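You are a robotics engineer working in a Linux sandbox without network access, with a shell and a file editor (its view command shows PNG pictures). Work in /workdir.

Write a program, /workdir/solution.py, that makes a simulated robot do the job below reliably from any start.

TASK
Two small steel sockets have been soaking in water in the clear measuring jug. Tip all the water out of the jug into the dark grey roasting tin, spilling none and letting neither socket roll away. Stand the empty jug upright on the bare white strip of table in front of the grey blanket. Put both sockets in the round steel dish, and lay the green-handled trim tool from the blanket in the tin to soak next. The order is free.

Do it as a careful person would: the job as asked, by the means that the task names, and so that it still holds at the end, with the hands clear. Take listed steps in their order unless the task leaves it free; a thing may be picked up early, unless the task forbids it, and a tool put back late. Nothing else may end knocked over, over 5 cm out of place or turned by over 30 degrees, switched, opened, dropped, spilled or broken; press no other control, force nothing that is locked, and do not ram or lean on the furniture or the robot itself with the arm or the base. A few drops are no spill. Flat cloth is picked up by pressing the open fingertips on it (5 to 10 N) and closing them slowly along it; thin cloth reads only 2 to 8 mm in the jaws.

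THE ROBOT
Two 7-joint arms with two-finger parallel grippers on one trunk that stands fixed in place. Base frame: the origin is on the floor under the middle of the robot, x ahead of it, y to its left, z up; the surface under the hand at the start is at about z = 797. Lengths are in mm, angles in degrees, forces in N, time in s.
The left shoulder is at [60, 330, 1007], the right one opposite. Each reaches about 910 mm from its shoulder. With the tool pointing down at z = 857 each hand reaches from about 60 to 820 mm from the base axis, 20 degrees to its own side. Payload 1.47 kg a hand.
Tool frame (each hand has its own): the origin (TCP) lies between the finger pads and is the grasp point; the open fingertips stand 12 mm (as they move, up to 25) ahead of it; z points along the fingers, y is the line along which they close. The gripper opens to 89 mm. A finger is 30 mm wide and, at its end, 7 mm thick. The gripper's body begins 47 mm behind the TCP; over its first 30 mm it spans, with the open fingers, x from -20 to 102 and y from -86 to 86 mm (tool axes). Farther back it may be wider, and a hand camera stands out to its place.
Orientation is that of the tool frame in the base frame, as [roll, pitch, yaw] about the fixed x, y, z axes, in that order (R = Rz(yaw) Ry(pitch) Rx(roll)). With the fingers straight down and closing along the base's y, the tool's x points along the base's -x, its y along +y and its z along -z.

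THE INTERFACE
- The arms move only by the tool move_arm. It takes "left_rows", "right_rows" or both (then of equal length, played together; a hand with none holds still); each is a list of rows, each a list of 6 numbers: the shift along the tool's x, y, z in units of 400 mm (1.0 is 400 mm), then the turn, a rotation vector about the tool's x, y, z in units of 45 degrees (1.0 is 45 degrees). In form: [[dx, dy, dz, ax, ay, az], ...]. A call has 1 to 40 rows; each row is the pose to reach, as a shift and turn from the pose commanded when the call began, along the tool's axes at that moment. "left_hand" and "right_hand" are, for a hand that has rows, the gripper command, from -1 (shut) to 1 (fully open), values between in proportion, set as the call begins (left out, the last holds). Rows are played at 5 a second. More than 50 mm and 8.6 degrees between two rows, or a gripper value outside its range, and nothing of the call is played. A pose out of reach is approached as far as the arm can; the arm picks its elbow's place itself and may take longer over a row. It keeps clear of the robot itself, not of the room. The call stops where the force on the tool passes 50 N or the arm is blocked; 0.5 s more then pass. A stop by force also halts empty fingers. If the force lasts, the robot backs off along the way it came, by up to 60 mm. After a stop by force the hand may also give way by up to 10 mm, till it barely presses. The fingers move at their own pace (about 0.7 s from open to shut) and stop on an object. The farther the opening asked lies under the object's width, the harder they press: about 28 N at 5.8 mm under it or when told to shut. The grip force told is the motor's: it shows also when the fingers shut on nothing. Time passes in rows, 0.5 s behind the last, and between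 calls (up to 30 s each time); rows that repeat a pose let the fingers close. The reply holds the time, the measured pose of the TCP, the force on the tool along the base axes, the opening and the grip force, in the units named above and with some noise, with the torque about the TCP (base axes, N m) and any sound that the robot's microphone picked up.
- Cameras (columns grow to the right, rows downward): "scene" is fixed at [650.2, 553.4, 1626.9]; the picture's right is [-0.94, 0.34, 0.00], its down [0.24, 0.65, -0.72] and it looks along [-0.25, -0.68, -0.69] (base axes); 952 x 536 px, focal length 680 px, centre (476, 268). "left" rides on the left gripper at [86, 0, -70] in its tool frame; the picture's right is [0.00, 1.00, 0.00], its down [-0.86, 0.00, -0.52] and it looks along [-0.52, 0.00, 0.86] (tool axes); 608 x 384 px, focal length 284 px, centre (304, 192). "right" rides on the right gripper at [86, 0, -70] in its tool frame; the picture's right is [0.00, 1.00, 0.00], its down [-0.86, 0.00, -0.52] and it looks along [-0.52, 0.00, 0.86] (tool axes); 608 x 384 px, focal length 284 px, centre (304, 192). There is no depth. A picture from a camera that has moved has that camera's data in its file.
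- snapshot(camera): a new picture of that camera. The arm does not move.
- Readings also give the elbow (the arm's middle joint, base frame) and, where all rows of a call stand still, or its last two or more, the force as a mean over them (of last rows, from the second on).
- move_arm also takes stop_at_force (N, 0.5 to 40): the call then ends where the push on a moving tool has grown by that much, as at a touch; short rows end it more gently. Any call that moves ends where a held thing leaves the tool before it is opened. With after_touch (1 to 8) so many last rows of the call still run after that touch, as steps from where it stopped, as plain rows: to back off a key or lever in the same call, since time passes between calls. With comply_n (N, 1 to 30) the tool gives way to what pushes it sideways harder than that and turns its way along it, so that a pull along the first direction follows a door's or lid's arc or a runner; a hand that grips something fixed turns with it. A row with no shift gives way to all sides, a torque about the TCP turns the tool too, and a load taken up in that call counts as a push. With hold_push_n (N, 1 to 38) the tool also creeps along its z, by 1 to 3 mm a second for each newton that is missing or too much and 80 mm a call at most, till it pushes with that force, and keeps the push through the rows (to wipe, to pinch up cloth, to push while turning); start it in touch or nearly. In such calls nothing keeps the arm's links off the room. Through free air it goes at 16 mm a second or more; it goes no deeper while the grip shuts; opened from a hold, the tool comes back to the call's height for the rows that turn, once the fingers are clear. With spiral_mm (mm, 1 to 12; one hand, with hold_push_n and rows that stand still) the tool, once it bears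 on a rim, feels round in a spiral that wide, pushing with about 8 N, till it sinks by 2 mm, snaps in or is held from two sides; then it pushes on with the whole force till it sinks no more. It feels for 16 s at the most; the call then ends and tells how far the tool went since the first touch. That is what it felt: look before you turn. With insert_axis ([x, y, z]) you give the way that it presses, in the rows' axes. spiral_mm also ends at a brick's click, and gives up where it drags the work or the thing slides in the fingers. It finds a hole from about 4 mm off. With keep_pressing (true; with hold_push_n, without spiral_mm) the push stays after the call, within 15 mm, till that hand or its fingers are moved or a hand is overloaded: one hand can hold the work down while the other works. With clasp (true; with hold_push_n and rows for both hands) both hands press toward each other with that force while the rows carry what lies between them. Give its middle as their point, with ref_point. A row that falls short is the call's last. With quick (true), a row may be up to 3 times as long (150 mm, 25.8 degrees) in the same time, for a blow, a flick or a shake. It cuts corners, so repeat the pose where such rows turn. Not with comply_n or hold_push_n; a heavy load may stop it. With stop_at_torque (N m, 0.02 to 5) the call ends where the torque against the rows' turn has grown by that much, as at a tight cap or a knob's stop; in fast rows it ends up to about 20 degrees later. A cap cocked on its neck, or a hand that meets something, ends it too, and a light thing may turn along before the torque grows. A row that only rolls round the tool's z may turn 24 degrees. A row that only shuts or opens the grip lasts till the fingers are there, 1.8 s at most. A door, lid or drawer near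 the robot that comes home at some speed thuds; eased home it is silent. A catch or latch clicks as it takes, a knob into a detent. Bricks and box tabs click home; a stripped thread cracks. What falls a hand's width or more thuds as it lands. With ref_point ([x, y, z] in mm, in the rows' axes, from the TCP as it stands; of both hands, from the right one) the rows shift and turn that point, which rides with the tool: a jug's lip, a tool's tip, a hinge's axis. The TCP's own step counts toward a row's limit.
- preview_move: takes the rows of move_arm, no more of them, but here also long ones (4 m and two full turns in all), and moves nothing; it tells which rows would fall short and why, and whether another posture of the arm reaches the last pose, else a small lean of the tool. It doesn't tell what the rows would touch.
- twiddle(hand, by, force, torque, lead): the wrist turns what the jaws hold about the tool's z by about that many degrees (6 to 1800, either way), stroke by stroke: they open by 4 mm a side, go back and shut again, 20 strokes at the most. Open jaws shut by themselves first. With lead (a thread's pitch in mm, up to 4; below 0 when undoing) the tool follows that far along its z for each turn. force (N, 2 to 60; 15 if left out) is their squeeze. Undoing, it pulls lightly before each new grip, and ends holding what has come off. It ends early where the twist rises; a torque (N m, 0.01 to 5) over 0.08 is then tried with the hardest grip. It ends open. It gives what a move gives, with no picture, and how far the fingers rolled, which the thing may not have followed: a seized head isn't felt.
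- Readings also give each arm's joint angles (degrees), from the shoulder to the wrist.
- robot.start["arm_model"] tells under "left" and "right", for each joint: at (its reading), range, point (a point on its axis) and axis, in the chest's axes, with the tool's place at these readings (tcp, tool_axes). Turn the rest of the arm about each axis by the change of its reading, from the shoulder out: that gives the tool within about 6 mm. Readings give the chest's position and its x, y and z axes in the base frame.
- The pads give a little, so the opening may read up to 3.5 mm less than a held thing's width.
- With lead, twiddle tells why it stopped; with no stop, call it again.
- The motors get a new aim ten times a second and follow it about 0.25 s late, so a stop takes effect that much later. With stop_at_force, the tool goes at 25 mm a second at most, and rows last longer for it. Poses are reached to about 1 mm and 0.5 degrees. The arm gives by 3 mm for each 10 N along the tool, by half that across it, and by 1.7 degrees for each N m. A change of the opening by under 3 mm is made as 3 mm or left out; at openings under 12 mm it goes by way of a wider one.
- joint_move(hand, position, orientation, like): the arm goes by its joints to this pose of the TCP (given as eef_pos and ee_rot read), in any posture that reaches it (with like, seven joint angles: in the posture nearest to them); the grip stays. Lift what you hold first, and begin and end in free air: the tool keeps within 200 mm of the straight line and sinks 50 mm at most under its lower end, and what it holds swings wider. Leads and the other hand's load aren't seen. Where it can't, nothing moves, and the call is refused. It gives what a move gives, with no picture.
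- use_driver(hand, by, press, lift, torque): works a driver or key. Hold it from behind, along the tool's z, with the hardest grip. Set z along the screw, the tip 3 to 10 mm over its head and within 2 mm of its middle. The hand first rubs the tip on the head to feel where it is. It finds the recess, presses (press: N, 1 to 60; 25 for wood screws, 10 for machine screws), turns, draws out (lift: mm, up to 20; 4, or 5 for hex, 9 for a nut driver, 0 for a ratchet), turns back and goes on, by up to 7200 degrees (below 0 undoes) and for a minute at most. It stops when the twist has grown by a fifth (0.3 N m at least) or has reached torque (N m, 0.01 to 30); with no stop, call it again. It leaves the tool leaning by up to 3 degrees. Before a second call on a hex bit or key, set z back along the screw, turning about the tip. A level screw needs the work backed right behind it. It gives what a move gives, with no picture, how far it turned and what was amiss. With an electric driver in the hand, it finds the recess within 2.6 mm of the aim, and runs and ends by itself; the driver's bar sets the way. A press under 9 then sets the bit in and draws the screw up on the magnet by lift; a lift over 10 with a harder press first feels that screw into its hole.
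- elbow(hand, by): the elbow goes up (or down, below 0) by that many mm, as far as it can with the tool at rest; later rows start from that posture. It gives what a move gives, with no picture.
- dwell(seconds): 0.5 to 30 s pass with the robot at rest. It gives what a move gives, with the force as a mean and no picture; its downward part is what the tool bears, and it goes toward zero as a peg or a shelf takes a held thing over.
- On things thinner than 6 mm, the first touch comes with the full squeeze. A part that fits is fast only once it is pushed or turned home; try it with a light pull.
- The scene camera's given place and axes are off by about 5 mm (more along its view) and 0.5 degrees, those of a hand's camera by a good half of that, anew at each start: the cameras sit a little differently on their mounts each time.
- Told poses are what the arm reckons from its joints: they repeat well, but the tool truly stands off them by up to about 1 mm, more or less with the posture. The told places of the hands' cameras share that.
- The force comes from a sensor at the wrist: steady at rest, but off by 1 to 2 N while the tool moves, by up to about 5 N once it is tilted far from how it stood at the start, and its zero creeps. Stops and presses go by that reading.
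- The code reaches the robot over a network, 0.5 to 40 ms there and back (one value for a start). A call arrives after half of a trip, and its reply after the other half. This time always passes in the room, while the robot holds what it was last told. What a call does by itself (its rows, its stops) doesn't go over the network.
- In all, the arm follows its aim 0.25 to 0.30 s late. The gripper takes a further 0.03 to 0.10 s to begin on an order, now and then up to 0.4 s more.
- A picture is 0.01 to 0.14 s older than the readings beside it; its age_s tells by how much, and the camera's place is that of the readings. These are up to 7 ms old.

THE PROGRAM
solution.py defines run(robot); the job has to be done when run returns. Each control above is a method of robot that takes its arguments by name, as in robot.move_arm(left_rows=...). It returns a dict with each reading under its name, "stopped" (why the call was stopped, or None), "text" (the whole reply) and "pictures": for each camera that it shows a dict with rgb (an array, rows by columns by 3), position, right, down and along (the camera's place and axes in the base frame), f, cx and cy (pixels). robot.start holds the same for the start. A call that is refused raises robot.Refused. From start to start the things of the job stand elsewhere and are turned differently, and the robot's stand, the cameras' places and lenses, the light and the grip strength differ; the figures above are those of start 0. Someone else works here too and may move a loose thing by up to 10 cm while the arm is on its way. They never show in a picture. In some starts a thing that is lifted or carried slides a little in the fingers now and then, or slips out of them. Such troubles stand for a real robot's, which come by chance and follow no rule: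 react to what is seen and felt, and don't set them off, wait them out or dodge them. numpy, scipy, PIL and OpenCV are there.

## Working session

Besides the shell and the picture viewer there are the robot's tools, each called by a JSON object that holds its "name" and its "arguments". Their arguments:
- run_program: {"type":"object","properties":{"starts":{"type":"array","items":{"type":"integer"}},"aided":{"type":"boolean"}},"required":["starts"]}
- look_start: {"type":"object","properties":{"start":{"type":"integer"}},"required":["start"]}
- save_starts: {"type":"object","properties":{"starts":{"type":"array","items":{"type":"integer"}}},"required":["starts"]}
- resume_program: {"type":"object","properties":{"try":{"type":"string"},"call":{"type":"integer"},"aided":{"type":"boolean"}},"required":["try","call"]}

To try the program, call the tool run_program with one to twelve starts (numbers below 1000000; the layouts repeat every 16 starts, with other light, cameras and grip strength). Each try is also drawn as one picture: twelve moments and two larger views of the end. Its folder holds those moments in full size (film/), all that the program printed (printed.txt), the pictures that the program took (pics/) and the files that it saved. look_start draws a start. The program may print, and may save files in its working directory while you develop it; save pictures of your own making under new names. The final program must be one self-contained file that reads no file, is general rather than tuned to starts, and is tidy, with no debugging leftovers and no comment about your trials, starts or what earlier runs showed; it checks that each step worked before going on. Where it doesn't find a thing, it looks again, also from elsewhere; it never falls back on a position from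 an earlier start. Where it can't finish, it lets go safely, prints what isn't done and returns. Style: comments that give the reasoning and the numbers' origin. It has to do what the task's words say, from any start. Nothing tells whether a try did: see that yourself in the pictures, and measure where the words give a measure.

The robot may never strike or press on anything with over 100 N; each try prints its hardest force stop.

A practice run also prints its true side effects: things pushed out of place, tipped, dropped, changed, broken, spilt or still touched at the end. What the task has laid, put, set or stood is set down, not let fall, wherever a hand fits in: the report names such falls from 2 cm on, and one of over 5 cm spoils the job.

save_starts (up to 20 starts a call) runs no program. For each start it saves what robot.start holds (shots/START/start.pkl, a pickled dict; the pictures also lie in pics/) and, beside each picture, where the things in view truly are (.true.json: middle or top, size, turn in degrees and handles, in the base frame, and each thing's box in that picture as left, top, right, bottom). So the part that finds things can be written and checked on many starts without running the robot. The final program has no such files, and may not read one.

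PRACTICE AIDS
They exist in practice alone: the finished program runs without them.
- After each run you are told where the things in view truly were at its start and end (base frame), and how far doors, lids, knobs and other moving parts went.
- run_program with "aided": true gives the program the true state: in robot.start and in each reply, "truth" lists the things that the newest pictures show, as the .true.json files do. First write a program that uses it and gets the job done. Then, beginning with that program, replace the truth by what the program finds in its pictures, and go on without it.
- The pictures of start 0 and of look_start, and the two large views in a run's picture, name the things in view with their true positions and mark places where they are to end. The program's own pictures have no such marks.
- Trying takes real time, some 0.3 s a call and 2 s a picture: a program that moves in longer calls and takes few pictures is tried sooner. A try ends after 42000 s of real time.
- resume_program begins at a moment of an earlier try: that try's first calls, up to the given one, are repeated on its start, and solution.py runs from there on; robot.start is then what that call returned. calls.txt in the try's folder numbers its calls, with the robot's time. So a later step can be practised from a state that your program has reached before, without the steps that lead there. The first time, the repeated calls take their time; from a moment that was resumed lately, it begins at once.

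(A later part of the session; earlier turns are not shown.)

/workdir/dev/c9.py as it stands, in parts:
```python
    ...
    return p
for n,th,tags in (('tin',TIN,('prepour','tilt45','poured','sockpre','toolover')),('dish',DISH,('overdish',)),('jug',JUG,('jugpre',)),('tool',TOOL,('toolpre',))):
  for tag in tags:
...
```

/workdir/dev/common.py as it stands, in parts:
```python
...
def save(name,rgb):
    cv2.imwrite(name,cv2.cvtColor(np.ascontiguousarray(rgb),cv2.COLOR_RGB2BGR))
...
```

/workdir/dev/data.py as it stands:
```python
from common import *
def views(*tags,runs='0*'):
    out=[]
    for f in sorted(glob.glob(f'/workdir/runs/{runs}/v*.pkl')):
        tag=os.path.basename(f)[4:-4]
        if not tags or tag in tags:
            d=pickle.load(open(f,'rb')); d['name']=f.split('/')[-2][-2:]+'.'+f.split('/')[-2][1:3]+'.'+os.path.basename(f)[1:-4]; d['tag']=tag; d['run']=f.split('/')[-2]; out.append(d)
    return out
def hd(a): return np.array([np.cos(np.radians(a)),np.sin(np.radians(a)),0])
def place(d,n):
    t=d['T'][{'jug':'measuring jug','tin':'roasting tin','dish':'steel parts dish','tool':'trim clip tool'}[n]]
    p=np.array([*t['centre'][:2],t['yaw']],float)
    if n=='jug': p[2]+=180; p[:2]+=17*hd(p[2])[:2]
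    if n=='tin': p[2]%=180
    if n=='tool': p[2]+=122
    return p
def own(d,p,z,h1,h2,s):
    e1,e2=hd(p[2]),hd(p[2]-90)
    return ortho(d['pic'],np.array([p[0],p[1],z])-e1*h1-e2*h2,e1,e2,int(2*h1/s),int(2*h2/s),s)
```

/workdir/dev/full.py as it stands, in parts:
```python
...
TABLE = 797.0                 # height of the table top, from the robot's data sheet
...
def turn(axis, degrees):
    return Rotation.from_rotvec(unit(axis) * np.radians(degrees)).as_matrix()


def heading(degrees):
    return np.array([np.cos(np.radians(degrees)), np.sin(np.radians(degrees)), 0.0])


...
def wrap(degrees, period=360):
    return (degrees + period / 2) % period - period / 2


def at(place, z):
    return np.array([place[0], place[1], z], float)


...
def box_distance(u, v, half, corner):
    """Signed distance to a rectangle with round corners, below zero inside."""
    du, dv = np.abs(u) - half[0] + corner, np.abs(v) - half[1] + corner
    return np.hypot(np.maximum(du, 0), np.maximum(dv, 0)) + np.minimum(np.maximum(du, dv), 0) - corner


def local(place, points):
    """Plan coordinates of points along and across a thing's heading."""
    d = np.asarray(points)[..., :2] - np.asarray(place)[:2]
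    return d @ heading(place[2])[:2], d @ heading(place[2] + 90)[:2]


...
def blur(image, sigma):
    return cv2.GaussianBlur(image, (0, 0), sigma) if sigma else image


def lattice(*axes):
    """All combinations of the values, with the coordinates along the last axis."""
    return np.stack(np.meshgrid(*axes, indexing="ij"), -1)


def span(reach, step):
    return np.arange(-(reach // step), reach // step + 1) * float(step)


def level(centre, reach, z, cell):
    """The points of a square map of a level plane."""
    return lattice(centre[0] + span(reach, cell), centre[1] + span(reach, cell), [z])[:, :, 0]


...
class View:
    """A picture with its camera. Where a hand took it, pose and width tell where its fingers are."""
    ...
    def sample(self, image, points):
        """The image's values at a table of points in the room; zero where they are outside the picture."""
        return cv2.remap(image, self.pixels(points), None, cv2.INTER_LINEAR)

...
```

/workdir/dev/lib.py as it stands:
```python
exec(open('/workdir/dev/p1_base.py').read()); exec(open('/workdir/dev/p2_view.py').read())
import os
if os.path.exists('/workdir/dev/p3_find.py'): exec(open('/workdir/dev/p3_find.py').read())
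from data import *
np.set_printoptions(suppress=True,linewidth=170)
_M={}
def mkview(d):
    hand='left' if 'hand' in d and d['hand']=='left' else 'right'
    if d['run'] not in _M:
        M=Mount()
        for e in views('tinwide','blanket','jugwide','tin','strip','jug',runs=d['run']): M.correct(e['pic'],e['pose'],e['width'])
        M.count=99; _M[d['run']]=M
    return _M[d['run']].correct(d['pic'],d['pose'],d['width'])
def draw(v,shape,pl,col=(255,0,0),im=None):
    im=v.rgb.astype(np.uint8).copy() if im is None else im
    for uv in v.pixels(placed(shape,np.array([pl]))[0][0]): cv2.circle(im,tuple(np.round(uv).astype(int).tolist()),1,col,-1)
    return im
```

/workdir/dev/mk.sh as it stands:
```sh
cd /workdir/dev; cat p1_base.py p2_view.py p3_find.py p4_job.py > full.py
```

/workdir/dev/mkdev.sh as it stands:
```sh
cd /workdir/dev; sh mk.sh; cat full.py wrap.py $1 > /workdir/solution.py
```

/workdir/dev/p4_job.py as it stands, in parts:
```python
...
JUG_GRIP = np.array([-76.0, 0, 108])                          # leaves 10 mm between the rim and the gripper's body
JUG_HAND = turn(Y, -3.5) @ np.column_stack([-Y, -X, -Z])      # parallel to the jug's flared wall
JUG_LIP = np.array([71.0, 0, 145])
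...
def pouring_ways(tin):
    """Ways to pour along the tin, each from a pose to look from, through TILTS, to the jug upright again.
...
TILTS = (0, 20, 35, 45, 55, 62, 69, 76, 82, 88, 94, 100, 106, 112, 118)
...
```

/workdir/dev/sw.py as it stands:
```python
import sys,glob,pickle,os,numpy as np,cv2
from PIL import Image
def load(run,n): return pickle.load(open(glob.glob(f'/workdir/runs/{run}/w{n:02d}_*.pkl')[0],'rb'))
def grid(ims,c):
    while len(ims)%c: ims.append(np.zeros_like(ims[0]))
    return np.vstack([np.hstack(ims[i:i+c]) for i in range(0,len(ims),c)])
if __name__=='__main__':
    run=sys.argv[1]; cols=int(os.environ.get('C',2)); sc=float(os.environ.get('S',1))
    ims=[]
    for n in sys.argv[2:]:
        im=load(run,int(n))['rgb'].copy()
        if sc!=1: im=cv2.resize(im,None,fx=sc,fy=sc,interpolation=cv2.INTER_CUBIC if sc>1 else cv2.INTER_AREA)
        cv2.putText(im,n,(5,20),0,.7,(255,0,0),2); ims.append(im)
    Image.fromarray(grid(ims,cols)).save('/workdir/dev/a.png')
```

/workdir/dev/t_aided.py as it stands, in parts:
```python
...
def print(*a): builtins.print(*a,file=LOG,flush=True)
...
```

View /workdir/dev/a.png

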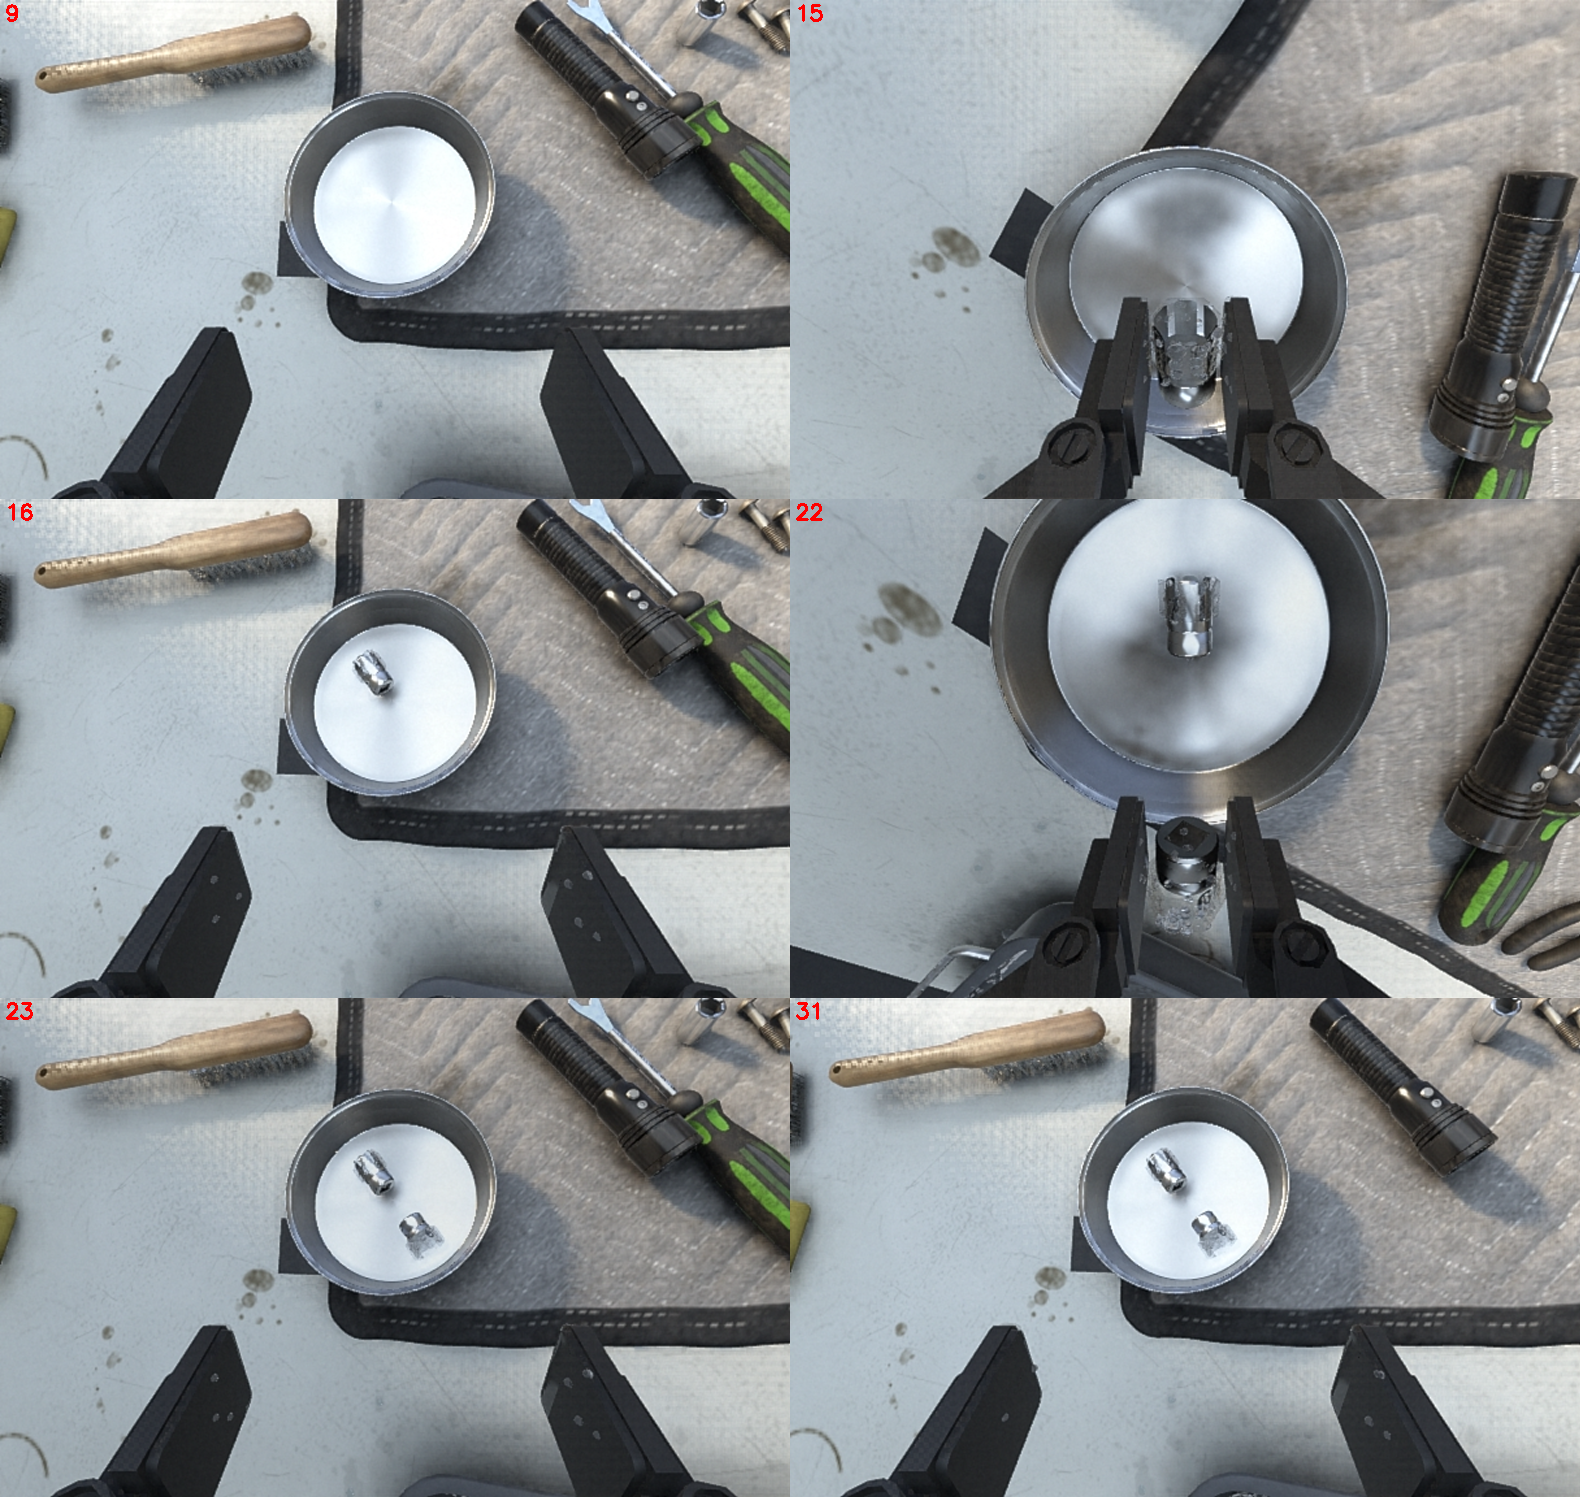

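```bash
cd /workdir/dev; cat > d1.py <<'EOF'
from lib import *
import sw
ims=[]
def crop(v,p,half=45,s=.25):
    pts=level(p,half,p[2],s); im=np.dstack([v.sample(np.ascontiguousarray(v.rgb[...,c]),pts) for c in range(3)])
    return np.uint8(im[::-1,::-1]).copy()
for n in (22,23):
    d=sw.load('010_start25',n); v=View(d); im=crop(v,at((632,60),824),60,.4); cv2.putText(im,f'25.{n}',(3,15),0,.5,(255,0,0),1); ims.append(im)
for d in views('dish'):
    v=View(d['pic']); p=place(d,'dish'); im=crop(v,at(p,824),60,.4); cv2.putText(im,d['name'],(3,15),0,.5,(255,0,0),1); ims.append(im)
from PIL import Image
Image.fromarray(sw.grid(ims,4)).save('a.png')
ims=[]
for n in (15,22):
    ims.append(cv2.resize(sw.load('010_start25',n)['rgb'][200:360,224:384],None,fx=1.6,fy=1.6,interpolation=cv2.INTER_CUBIC))
for d in views('overdish'):
    im=cv2.resize(d['pic']['rgb'][200:360,224:384],None,fx=1.6,fy=1.6,interpolation=cv2.INTER_CUBIC); cv2.putText(im,d['name'][:8],(3,15),0,.5,(255,0,0),1); ims.append(im)
Image.fromarray(sw.grid(ims,6)).save('b.png')
EOF
python d1.py
```

```text
(no output)
```

View /workdir/dev/a.png

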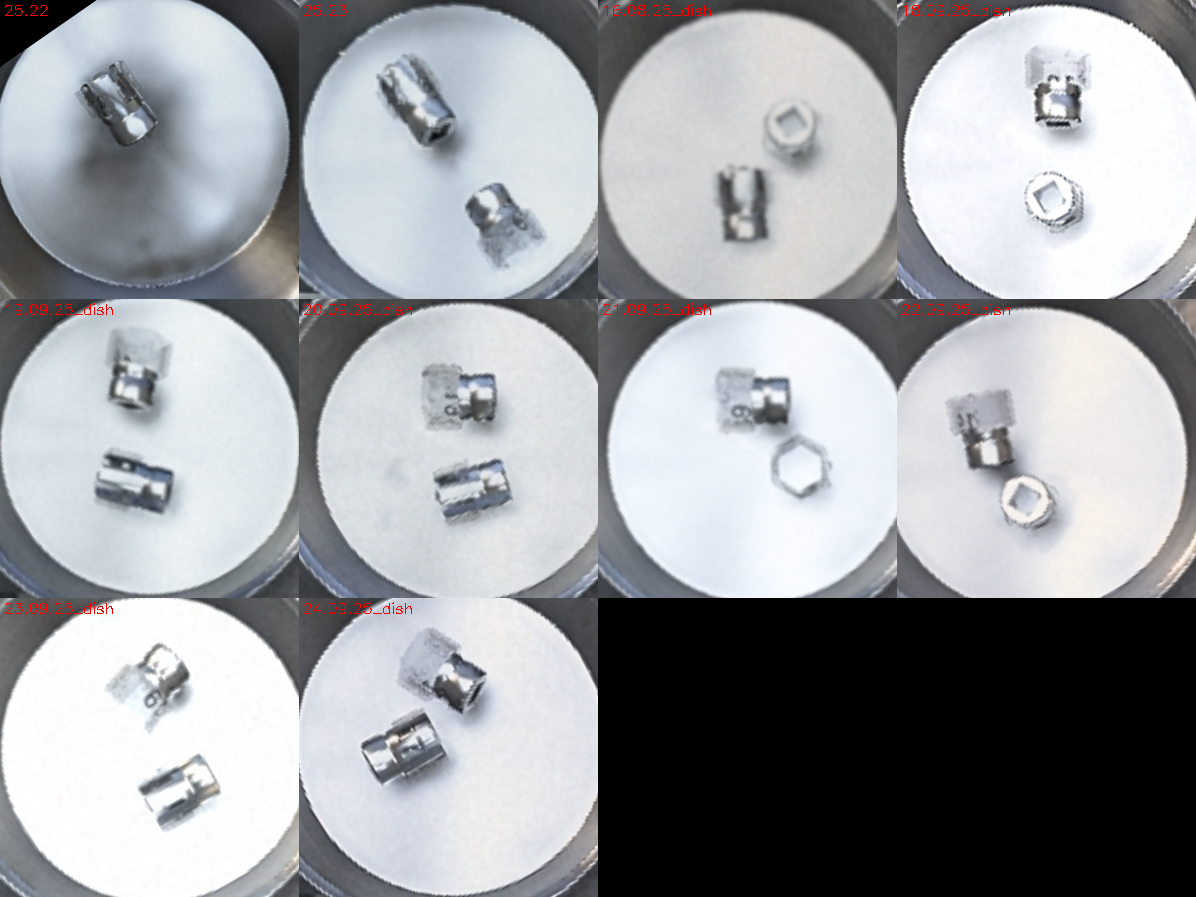

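View /workdir/dev/b.png

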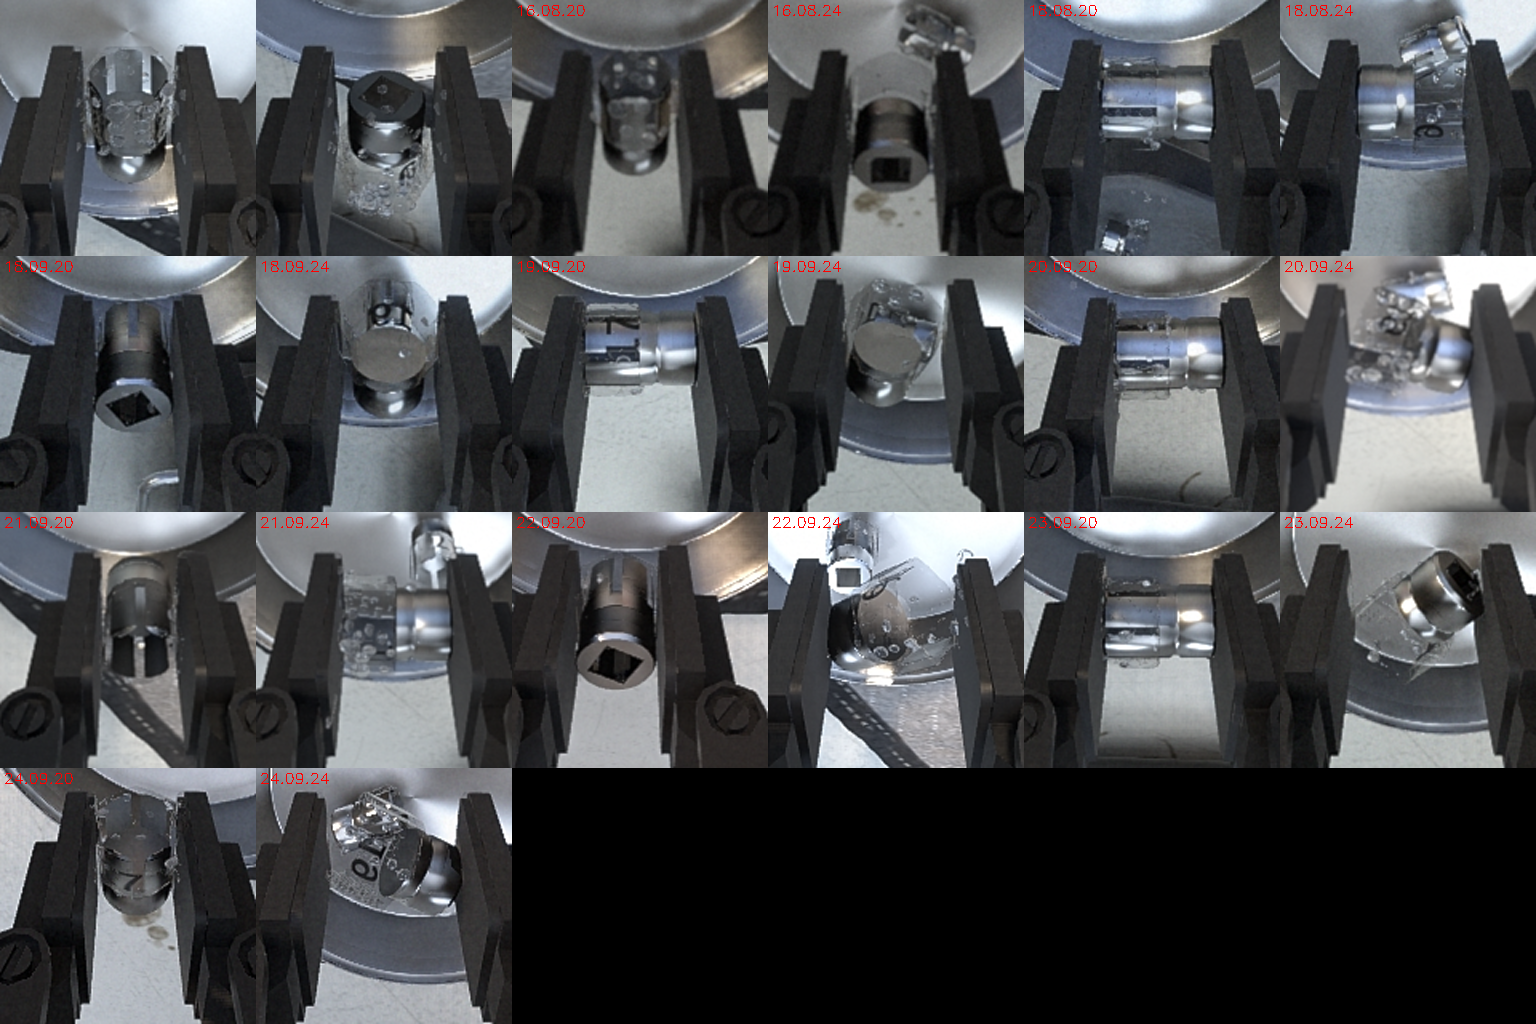

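```bash
cd /workdir/dev; cat > d2.py <<'EOF'
from lib import *
exec(open('p4_job.py').read())
d=views('poured',runs='009_start19')[0]
for k in ('measuring jug','roasting tin','17 mm socket','19 mm socket'): print(d['T'][k])
tin=np.array([343.,-82,84])
way=next(pouring_ways(tin))
JL=np.array([70,0,145.]); JG=np.array([-78.5,0,110.])
def jug_points():
    a=np.radians(np.arange(0,360,15))[:,None]; h=np.linspace(0,145,11)[None]
    r=50+10*h/145+10*np.clip((h-115)/30,0,1)*np.clip(1-np.abs(wrap(np.degrees(a)))/35,0,1)
    return np.stack([r*np.cos(a),r*np.sin(a),h+0*a],-1).reshape(-1,3)
def tin_height(tin,P,slack):
    u,v=local(tin,P); d=box_distance(u,v,(135,89),30)+slack
    return np.clip(847+d*2.0,800,847)
def old(tin,az,th,ahead,clear):
    rot=turn(heading(az+90),th)@turn(Z,az)
    P=(jug_points()-JL)@rot.T+at(tin,0)+heading(az)*ahead
    return (tin_height(tin,P,8)+clear-P[:,2]).max()
for th,(p,r) in zip(TILTS,way[1:]):
    rot=r@JUG_HAND.T; lip=p+rot@(JUG_LIP-JUG_GRIP)
    print(th,np.round(local(tin,lip)),'lip over floor new',round(lip[2]-800),'old',round(old(tin,tin[2],th,np.interp(th,[88,100],[45,-25]),np.interp(th,[0,35,55,106,118],[75,25,14,12,50]))-800))
EOF
python d2.py; grep -h "^full\|^poured\|^empty" ../runs/00[89]*/log.txt | paste - - - ; cat ../runs/010_start25/calls.txt | sed -n 46,70p | tr '\n' ';'
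```

```text
{'name': 'measuring jug', 'centre': [398.0, -134.0, 947.0], 'size': [173.0, 120.0, 145.0], 'yaw': -83.0, 'tilt': 0, 'foot_top_z': [873.0, 1020.0], 'handles': [[408.0, -214.0, 954.0]]}
{'name': 'roasting tin', 'centre': [393.0, -92.0, 822.0], 'size': [340.0, 200.0, 50.0], 'yaw': 97.0, 'tilt': 0, 'foot_top_z': [797.0, 847.0], 'handles': [[414.0, -258.0, 844.0], [372.0, 74.0, 844.0]]}
{'name': '17 mm socket', 'centre': [379.0, -68.0, 811.0], 'size': [24.0, 21.0, 28.0], 'yaw': -34.0, 'tilt': 90, 'foot_top_z': [796.0, 827.0]}
full 3.2	poured 2.0	empty 1.5
full 3.0999999999999996	poured 1.5999999999999999	empty 1.7
full 3.9	poured 2.5	empty 1.7
full 3.8	poured 2.0	empty 1.5
full 3.6999999999999997	poured 1.7999999999999998	empty 1.4
full 3.0	poured 1.6	empty 1.4000000000000001
full 3.1	poured 2.0	empty 1.4
full 3.4	poured 1.5999999999999999	empty 1.6
46 117.3 s snapshot;47 118.6 s move_arm;48 120.0 s move_arm;49 122.0 s joint_move;50 123.4 s move_arm;51 123.5 s snapshot;52 124.7 s move_arm;53 126.5 s move_arm;54 126.5 s snapshot;55 128.2 s move_arm;56 131.0 s move_arm;57 131.0 s snapshot;58 135.2 s move_arm;59 137.0 s move_arm;60 139.0 s move_arm;61 143.0 s move_arm;62 143.0 s snapshot;63 144.3 s move_arm;64 148.6 s move_arm;65 150.2 s move_arm;66 151.8 s move_arm;67 153.4 s move_arm;68 154.9 s move_arm;69 159.0 s joint_move;70 160.4 s move_arm;Traceback (most recent call last):
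  File "/workdir/dev/d2.py", line 4, in <module>
    for k in ('measuring jug','roasting tin','17 mm socket','19 mm socket'): print(d['T'][k])
                                                                                   ~~~~~~^^^
KeyError: '19 mm socket'
```

```bash
cd /workdir/dev; cat > d3.py <<'EOF'
from lib import *
import sw
from PIL import Image
ims=[sw.load('010_start25',33)['rgb'][240:384].copy()]
for d in views('dish'):
    im=d['pic']['rgb'][240:384].copy(); cv2.putText(im,d['name'],(250,15),0,.5,(255,0,0),1); ims.append(im)
Image.fromarray(np.uint8(255*(sw.grid(ims,2)/255.)**.6)).save('a.png')
EOF
python d3.py
```

```text
(no output)
```

View /workdir/dev/a.png

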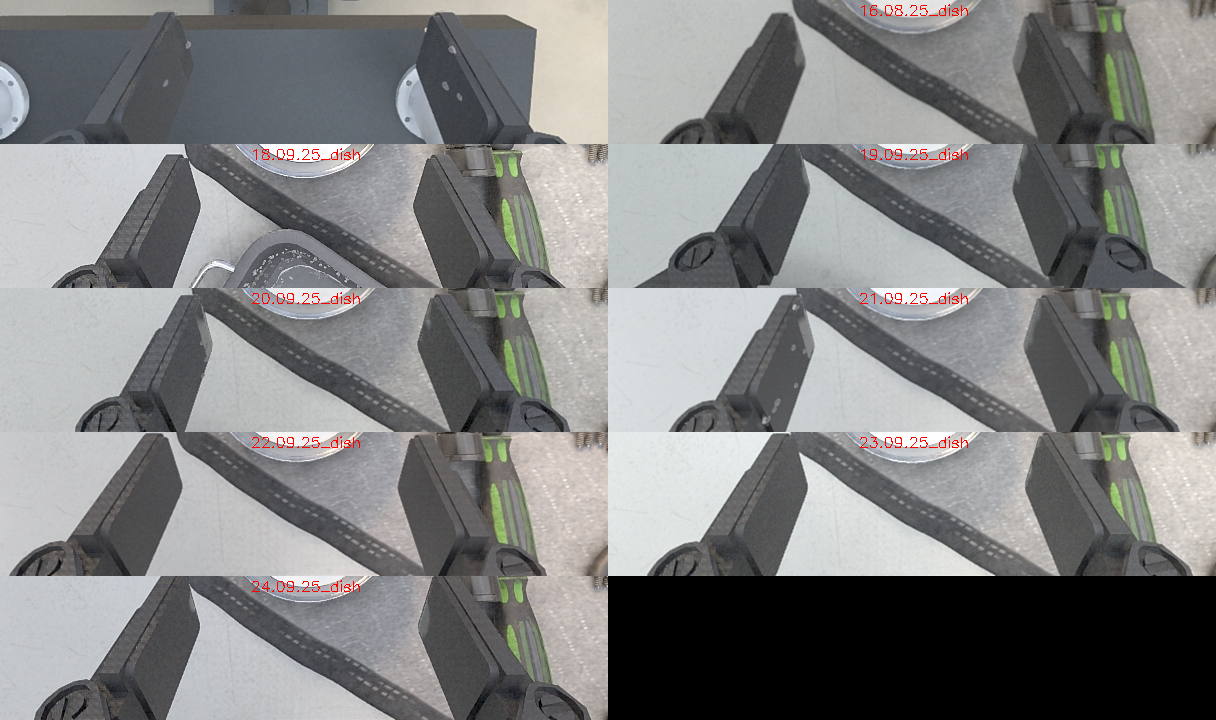

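```bash
cd /workdir/dev; sed -i "s/,'19 mm socket'): print/): print/" d2.py; python d2.py | tail -16; cat > /workdir/solution.py <<'EOF'
def run(robot):
    print(robot.start["clock"])
EOF
```

```text
{'name': '17 mm socket', 'centre': [379.0, -68.0, 811.0], 'size': [24.0, 21.0, 28.0], 'yaw': -34.0, 'tilt': 90, 'foot_top_z': [796.0, 827.0]}
0 [45.  0.] lip over floor new 222 old 220
20 [45. -0.] lip over floor new 192 old 176
35 [45.  0.] lip over floor new 144 old 132
45 [45. -0.] lip over floor new 124 old 108
55 [45.  0.] lip over floor new 103 old 81
62 [45.  0.] lip over floor new 91 old 64
69 [45. -0.] lip over floor new 82 old 47
76 [45.  0.] lip over floor new 69 old 29
82 [45.  0.] lip over floor new 54 old 13
88 [45.  0.] lip over floor new 35 old 13
94 [10. -0.] lip over floor new 27 old 29
100 [-25.   0.] lip over floor new 21 old 21
106 [-25.   0.] lip over floor new 12 old 12
112 [-25.   0.] lip over floor new 31 old 31
118 [-25.   0.] lip over floor new 50 old 50
```

{"name": "resume_program", "arguments": {"try": "010_start25", "call": 39}}

```text
start 25: the program ran to its end; ended at 107 s after 0 calls; force stops 0; side effects: none; picture: runs/011_start25/film.png
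truly, at the start (base frame, mm): measuring jug middle [450.0, 205.0, 869.0], turned -90.0 degrees; roasting tin middle [344.0, -82.0, 822.0], turned -96.0 degrees; bare table strip top [375.0, -200.0, 797.0], turned -90.0 degrees; 17 mm socket middle [470.0, 200.0, 815.0], turned -90.0 degrees; steel parts dish middle [634.0, 60.0, 821.0], turned 174.0 degrees; trim clip tool middle [686.0, -152.0, 813.0], turned -90.0 degrees
truly, at the end (base frame, mm): measuring jug middle [375.0, -417.0, 869.0], turned -95.0 degrees; roasting tin middle [344.0, -82.0, 822.0], turned -96.0 degrees; bare table strip top [375.0, -200.0, 797.0], turned -90.0 degrees; 17 mm socket middle [340.0, -72.0, 811.0], turned -64.0 degrees; steel parts dish middle [634.0, 60.0, 821.0], turned 174.0 degrees; 19 mm socket middle [365.0, -32.0, 812.0], turned 146.0 degrees; trim clip tool middle [686.0, -152.0, 813.0], turned -90.0 degrees; port gasket middle [734.0, -438.0, 869.0], turned -90.0 degrees; universal joint middle [705.0, -372.0, 807.0], turned 57.0 degrees; swivel drive middle [714.0, -386.0, 807.0], turned to 0.0 degrees (shut -10.0, open 115.0)
truly, parts that move: lockout tail cap turns from 0 (shut) to 90 (open) degrees: 0 at the start, 0 to 0 on the way, 0 at the end; near left captive bolt slides from 0 (shut) to 10 (open) mm: -0 at the start, -0 to -0 on the way, -0 at the end; pliers handle turns from 0 (shut) to 22 (open) degrees: -0 at the start, -0 to -0 on the way, -0 at the end; swivel drive turns from -10 (shut) to 115 (open) degrees: 0 at the start, 0 to 0 on the way, 0 at the end
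106.9
```

```bash
cd /workdir; sh dev/mkdev.sh
```

```text
(no output)
```

```bash
cd /workdir/dev; cat > d4.py <<'EOF'
from lib import *
import sw,sys
from PIL import Image
def diff(run,a,b,c,half,s=.6,z=TABLE):
    A,B=[View(sw.load(run,n)) for n in (a,b)]
    pts=lattice(c[0]+span(half[0],1)*s*-1,c[1]+span(half[1],1)*s*-1,[z])[:,:,0]
    a_,b_=[blur(V.sample(V.light,pts),1.0) for V in (A,B)]
    w=np.eye(2,3,dtype=np.float32)
    try:
        _,w=cv2.findTransformECC(a_,b_,w,cv2.MOTION_AFFINE); b_=cv2.warpAffine(b_,w,b_.shape[::-1],flags=cv2.INTER_LINEAR+cv2.WARP_INVERSE_MAP)
    except Exception as e: print('ecc')
    d=b_-a_; d-=blur(d,15)
    im=np.uint8(np.clip(128+d*1500,0,255)); im=np.dstack([im]*3); cv2.putText(im,f'{a}-{b}',(3,15),0,.5,(255,0,0),1); return im
if __name__=='__main__':
    r='010_start25'
    ims=[diff(r,3,10,(380,-82),(230,390),.7),diff(r,10,24,(380,-82),(230,390),.7),diff(r,24,32,(380,-82),(230,390),.7),diff(r,9,23,(600,30),(230,390),.5)]
    Image.fromarray(sw.grid(ims,2)).save('a.png')
EOF
python d4.py
```

```text
(no output)
```

View /workdir/dev/a.png

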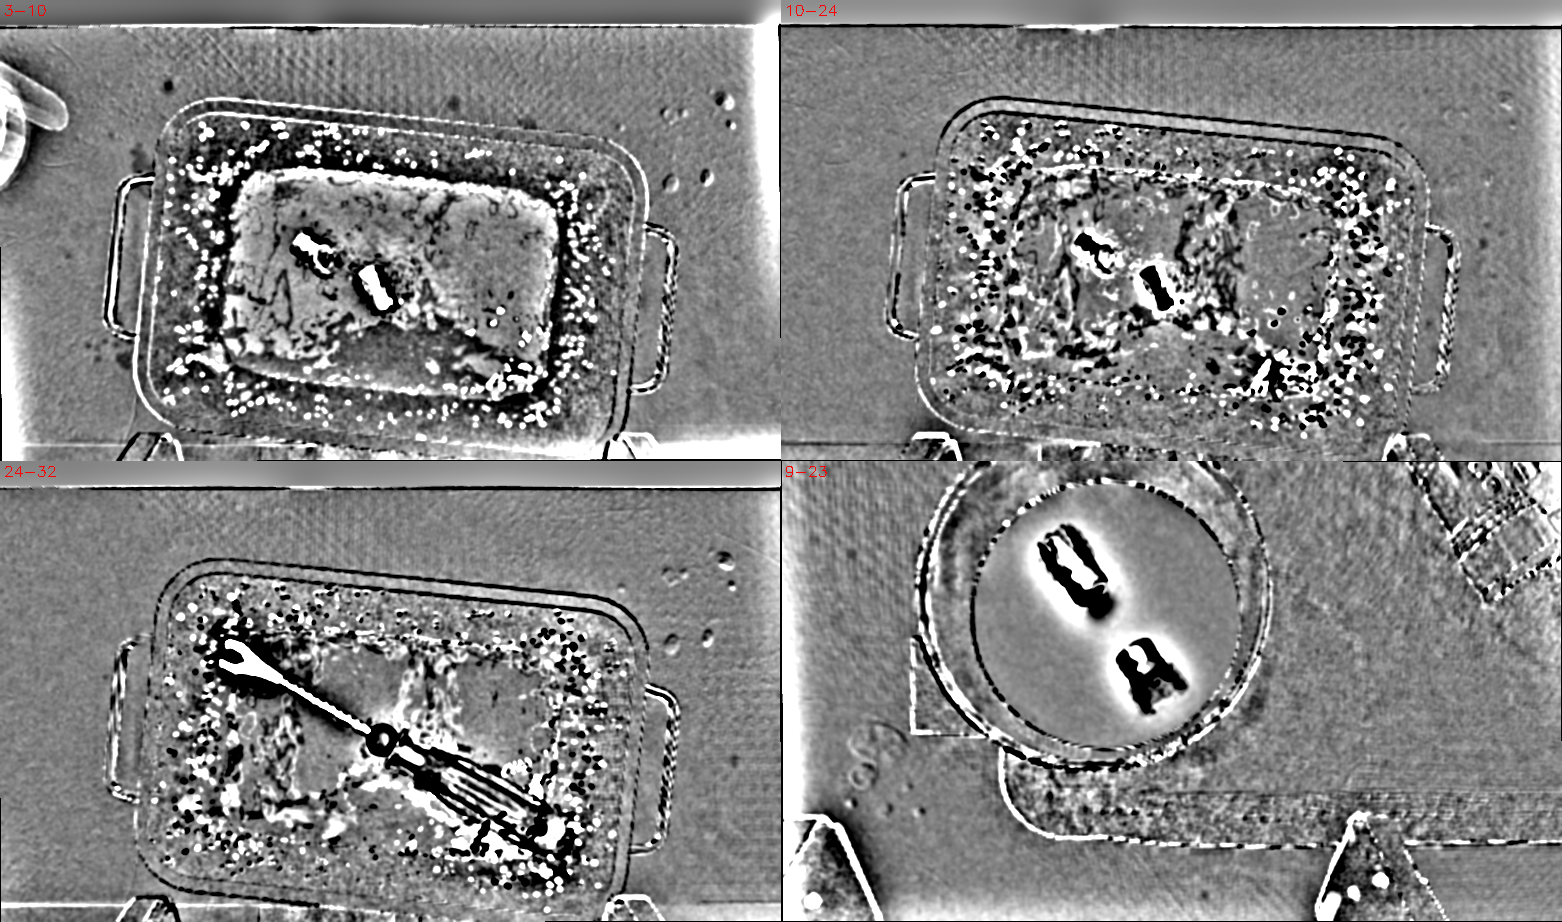

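```bash
cd /workdir/dev; cat > d5.py <<'EOF'
from lib import *
import sw,sys
from PIL import Image
def diffv(A,B,c,half,s,name,z=TABLE):
    pts=lattice(c[0]+span(half[0],1)*s*-1,c[1]+span(half[1],1)*s*-1,[z])[:,:,0]
    a_,b_=[blur(V.sample(V.light,pts),.8) for V in (A,B)]
    w=np.eye(2,3,dtype=np.float32)
    try:
        _,w=cv2.findTransformECC(a_,b_,w,cv2.MOTION_AFFINE); b_=cv2.warpAffine(b_,w,b_.shape[::-1],flags=cv2.INTER_LINEAR+cv2.WARP_INVERSE_MAP)
    except Exception as e: print('ecc')
    d=b_-a_; d-=cv2.medianBlur(np.uint8(np.clip(128+d*300,0,255)),31)/300.-128/300
    im=np.uint8(np.clip(128+d*1500,0,255)); im=np.dstack([im]*3); cv2.putText(im,name,(3,15),0,.5,(255,0,0),1); return im
if __name__=='__main__':
  ims=[]
  for r in sorted(glob.glob('../runs/00[89]*')):
    r=r.split('/')[-1]; a=views('tin',runs=r); b=views('tinend',runs=r)
    if a and b: ims.append(diffv(View(a[0]['pic']),View(b[0]['pic']),place(a[0],'tin'),(170,260),1,r))
  ims.append(diffv(View(sw.load('010_start25',3)),View(sw.load('010_start25',32)),(344,-82),(170,260),1,'25'))
  Image.fromarray(sw.grid(ims,3)).save('a.png')
EOF
python d5.py
```

```text
(no output)
```

View /workdir/dev/a.png

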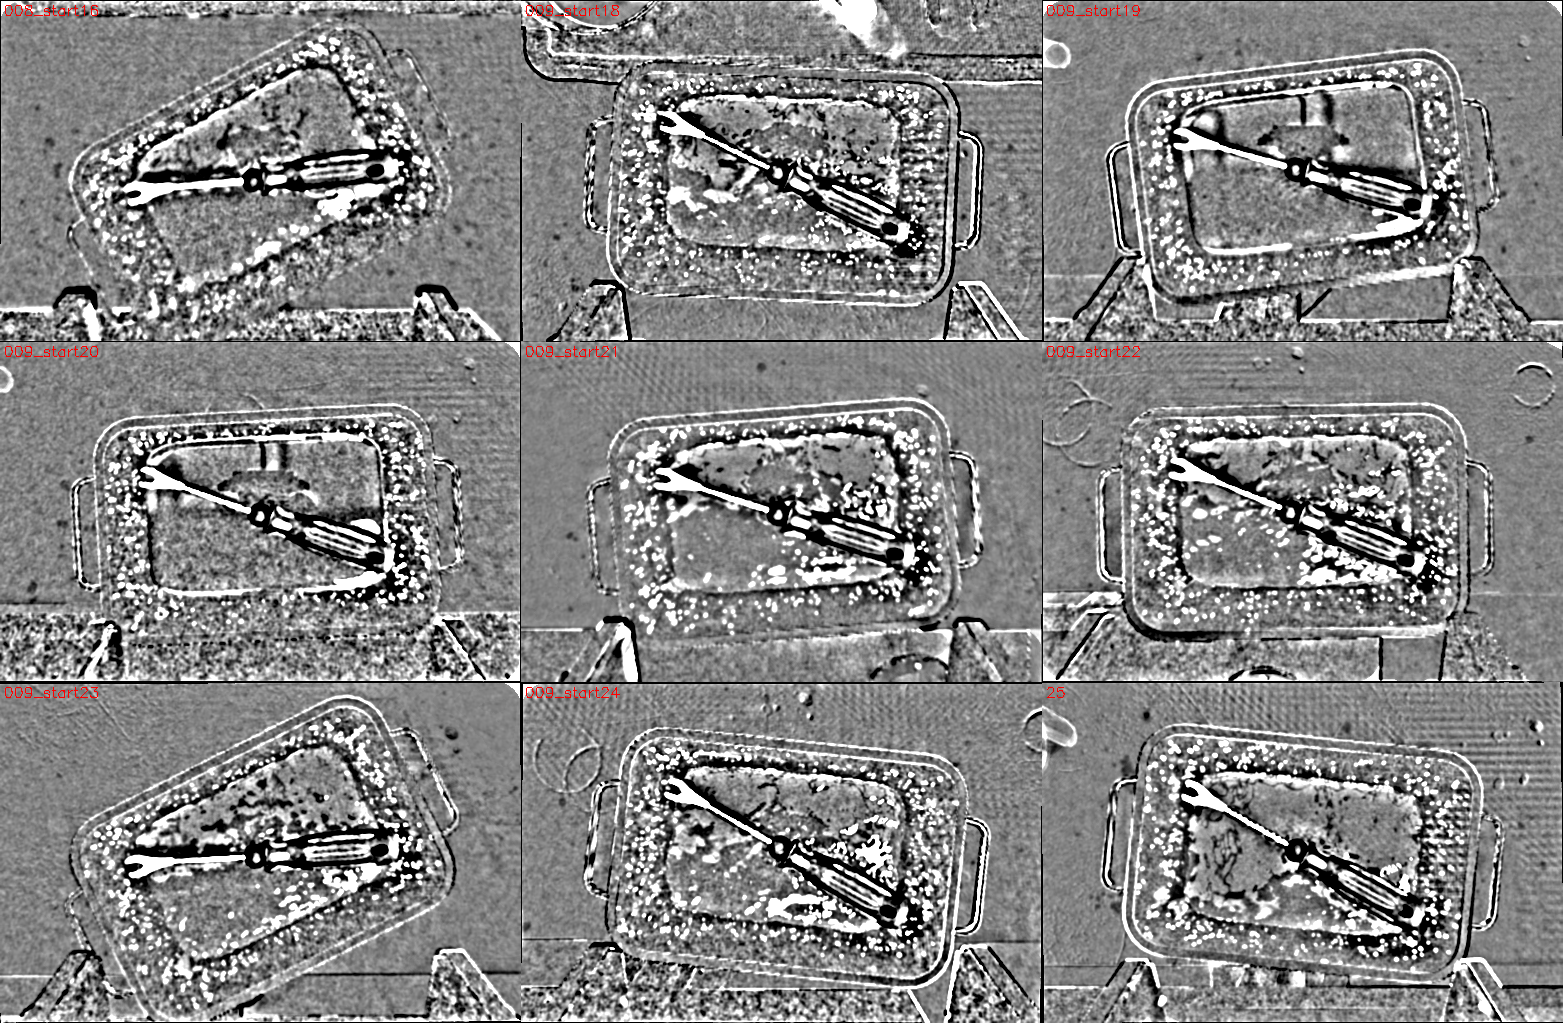

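```bash
cd /workdir/dev; for f in ../runs/00[89]*/log.txt; do echo $f $(grep -h "^full\|^poured\|^empty" $f | cut -c1-10); done; cat > d6.py <<'EOF'
from d5 import *
r='010_start25'
ims=[diffv(View(sw.load(r,a)),View(sw.load(r,b)),(370,-82),(215,370),.7,f'{a}-{b}') for a,b in ((10,17),(17,24),(24,28),(28,32))]
Image.fromarray(sw.grid(ims,2)).save('a.png')
ims=[cv2.resize(sw.load(r,n)['rgb'][20:300,130:490],None,fx=2.1,fy=2.1,interpolation=cv2.INTER_CUBIC) for n in (28,32)]
ims+=[cv2.resize(sw.load(r,n)['rgb'][20:300,130:490],None,fx=2.1,fy=2.1,interpolation=cv2.INTER_CUBIC) for n in (14,21)]
Image.fromarray(sw.grid(ims,2)).save('b.png')
EOF
python d6.py
```

```text
../runs/009_start17/log.txt full 3.2 poured 2.0 empty 1.5
../runs/009_start18/log.txt full 3.099 poured 1.5 empty 1.7
../runs/009_start19/log.txt full 3.9 poured 2.5 empty 1.7
../runs/009_start20/log.txt full 3.8 poured 2.0 empty 1.5
../runs/009_start21/log.txt full 3.699 poured 1.7 empty 1.4
../runs/009_start22/log.txt full 3.0 poured 1.6 empty 1.40
../runs/009_start23/log.txt full 3.1 poured 2.0 empty 1.4
../runs/009_start24/log.txt full 3.4 poured 1.5 empty 1.6
```

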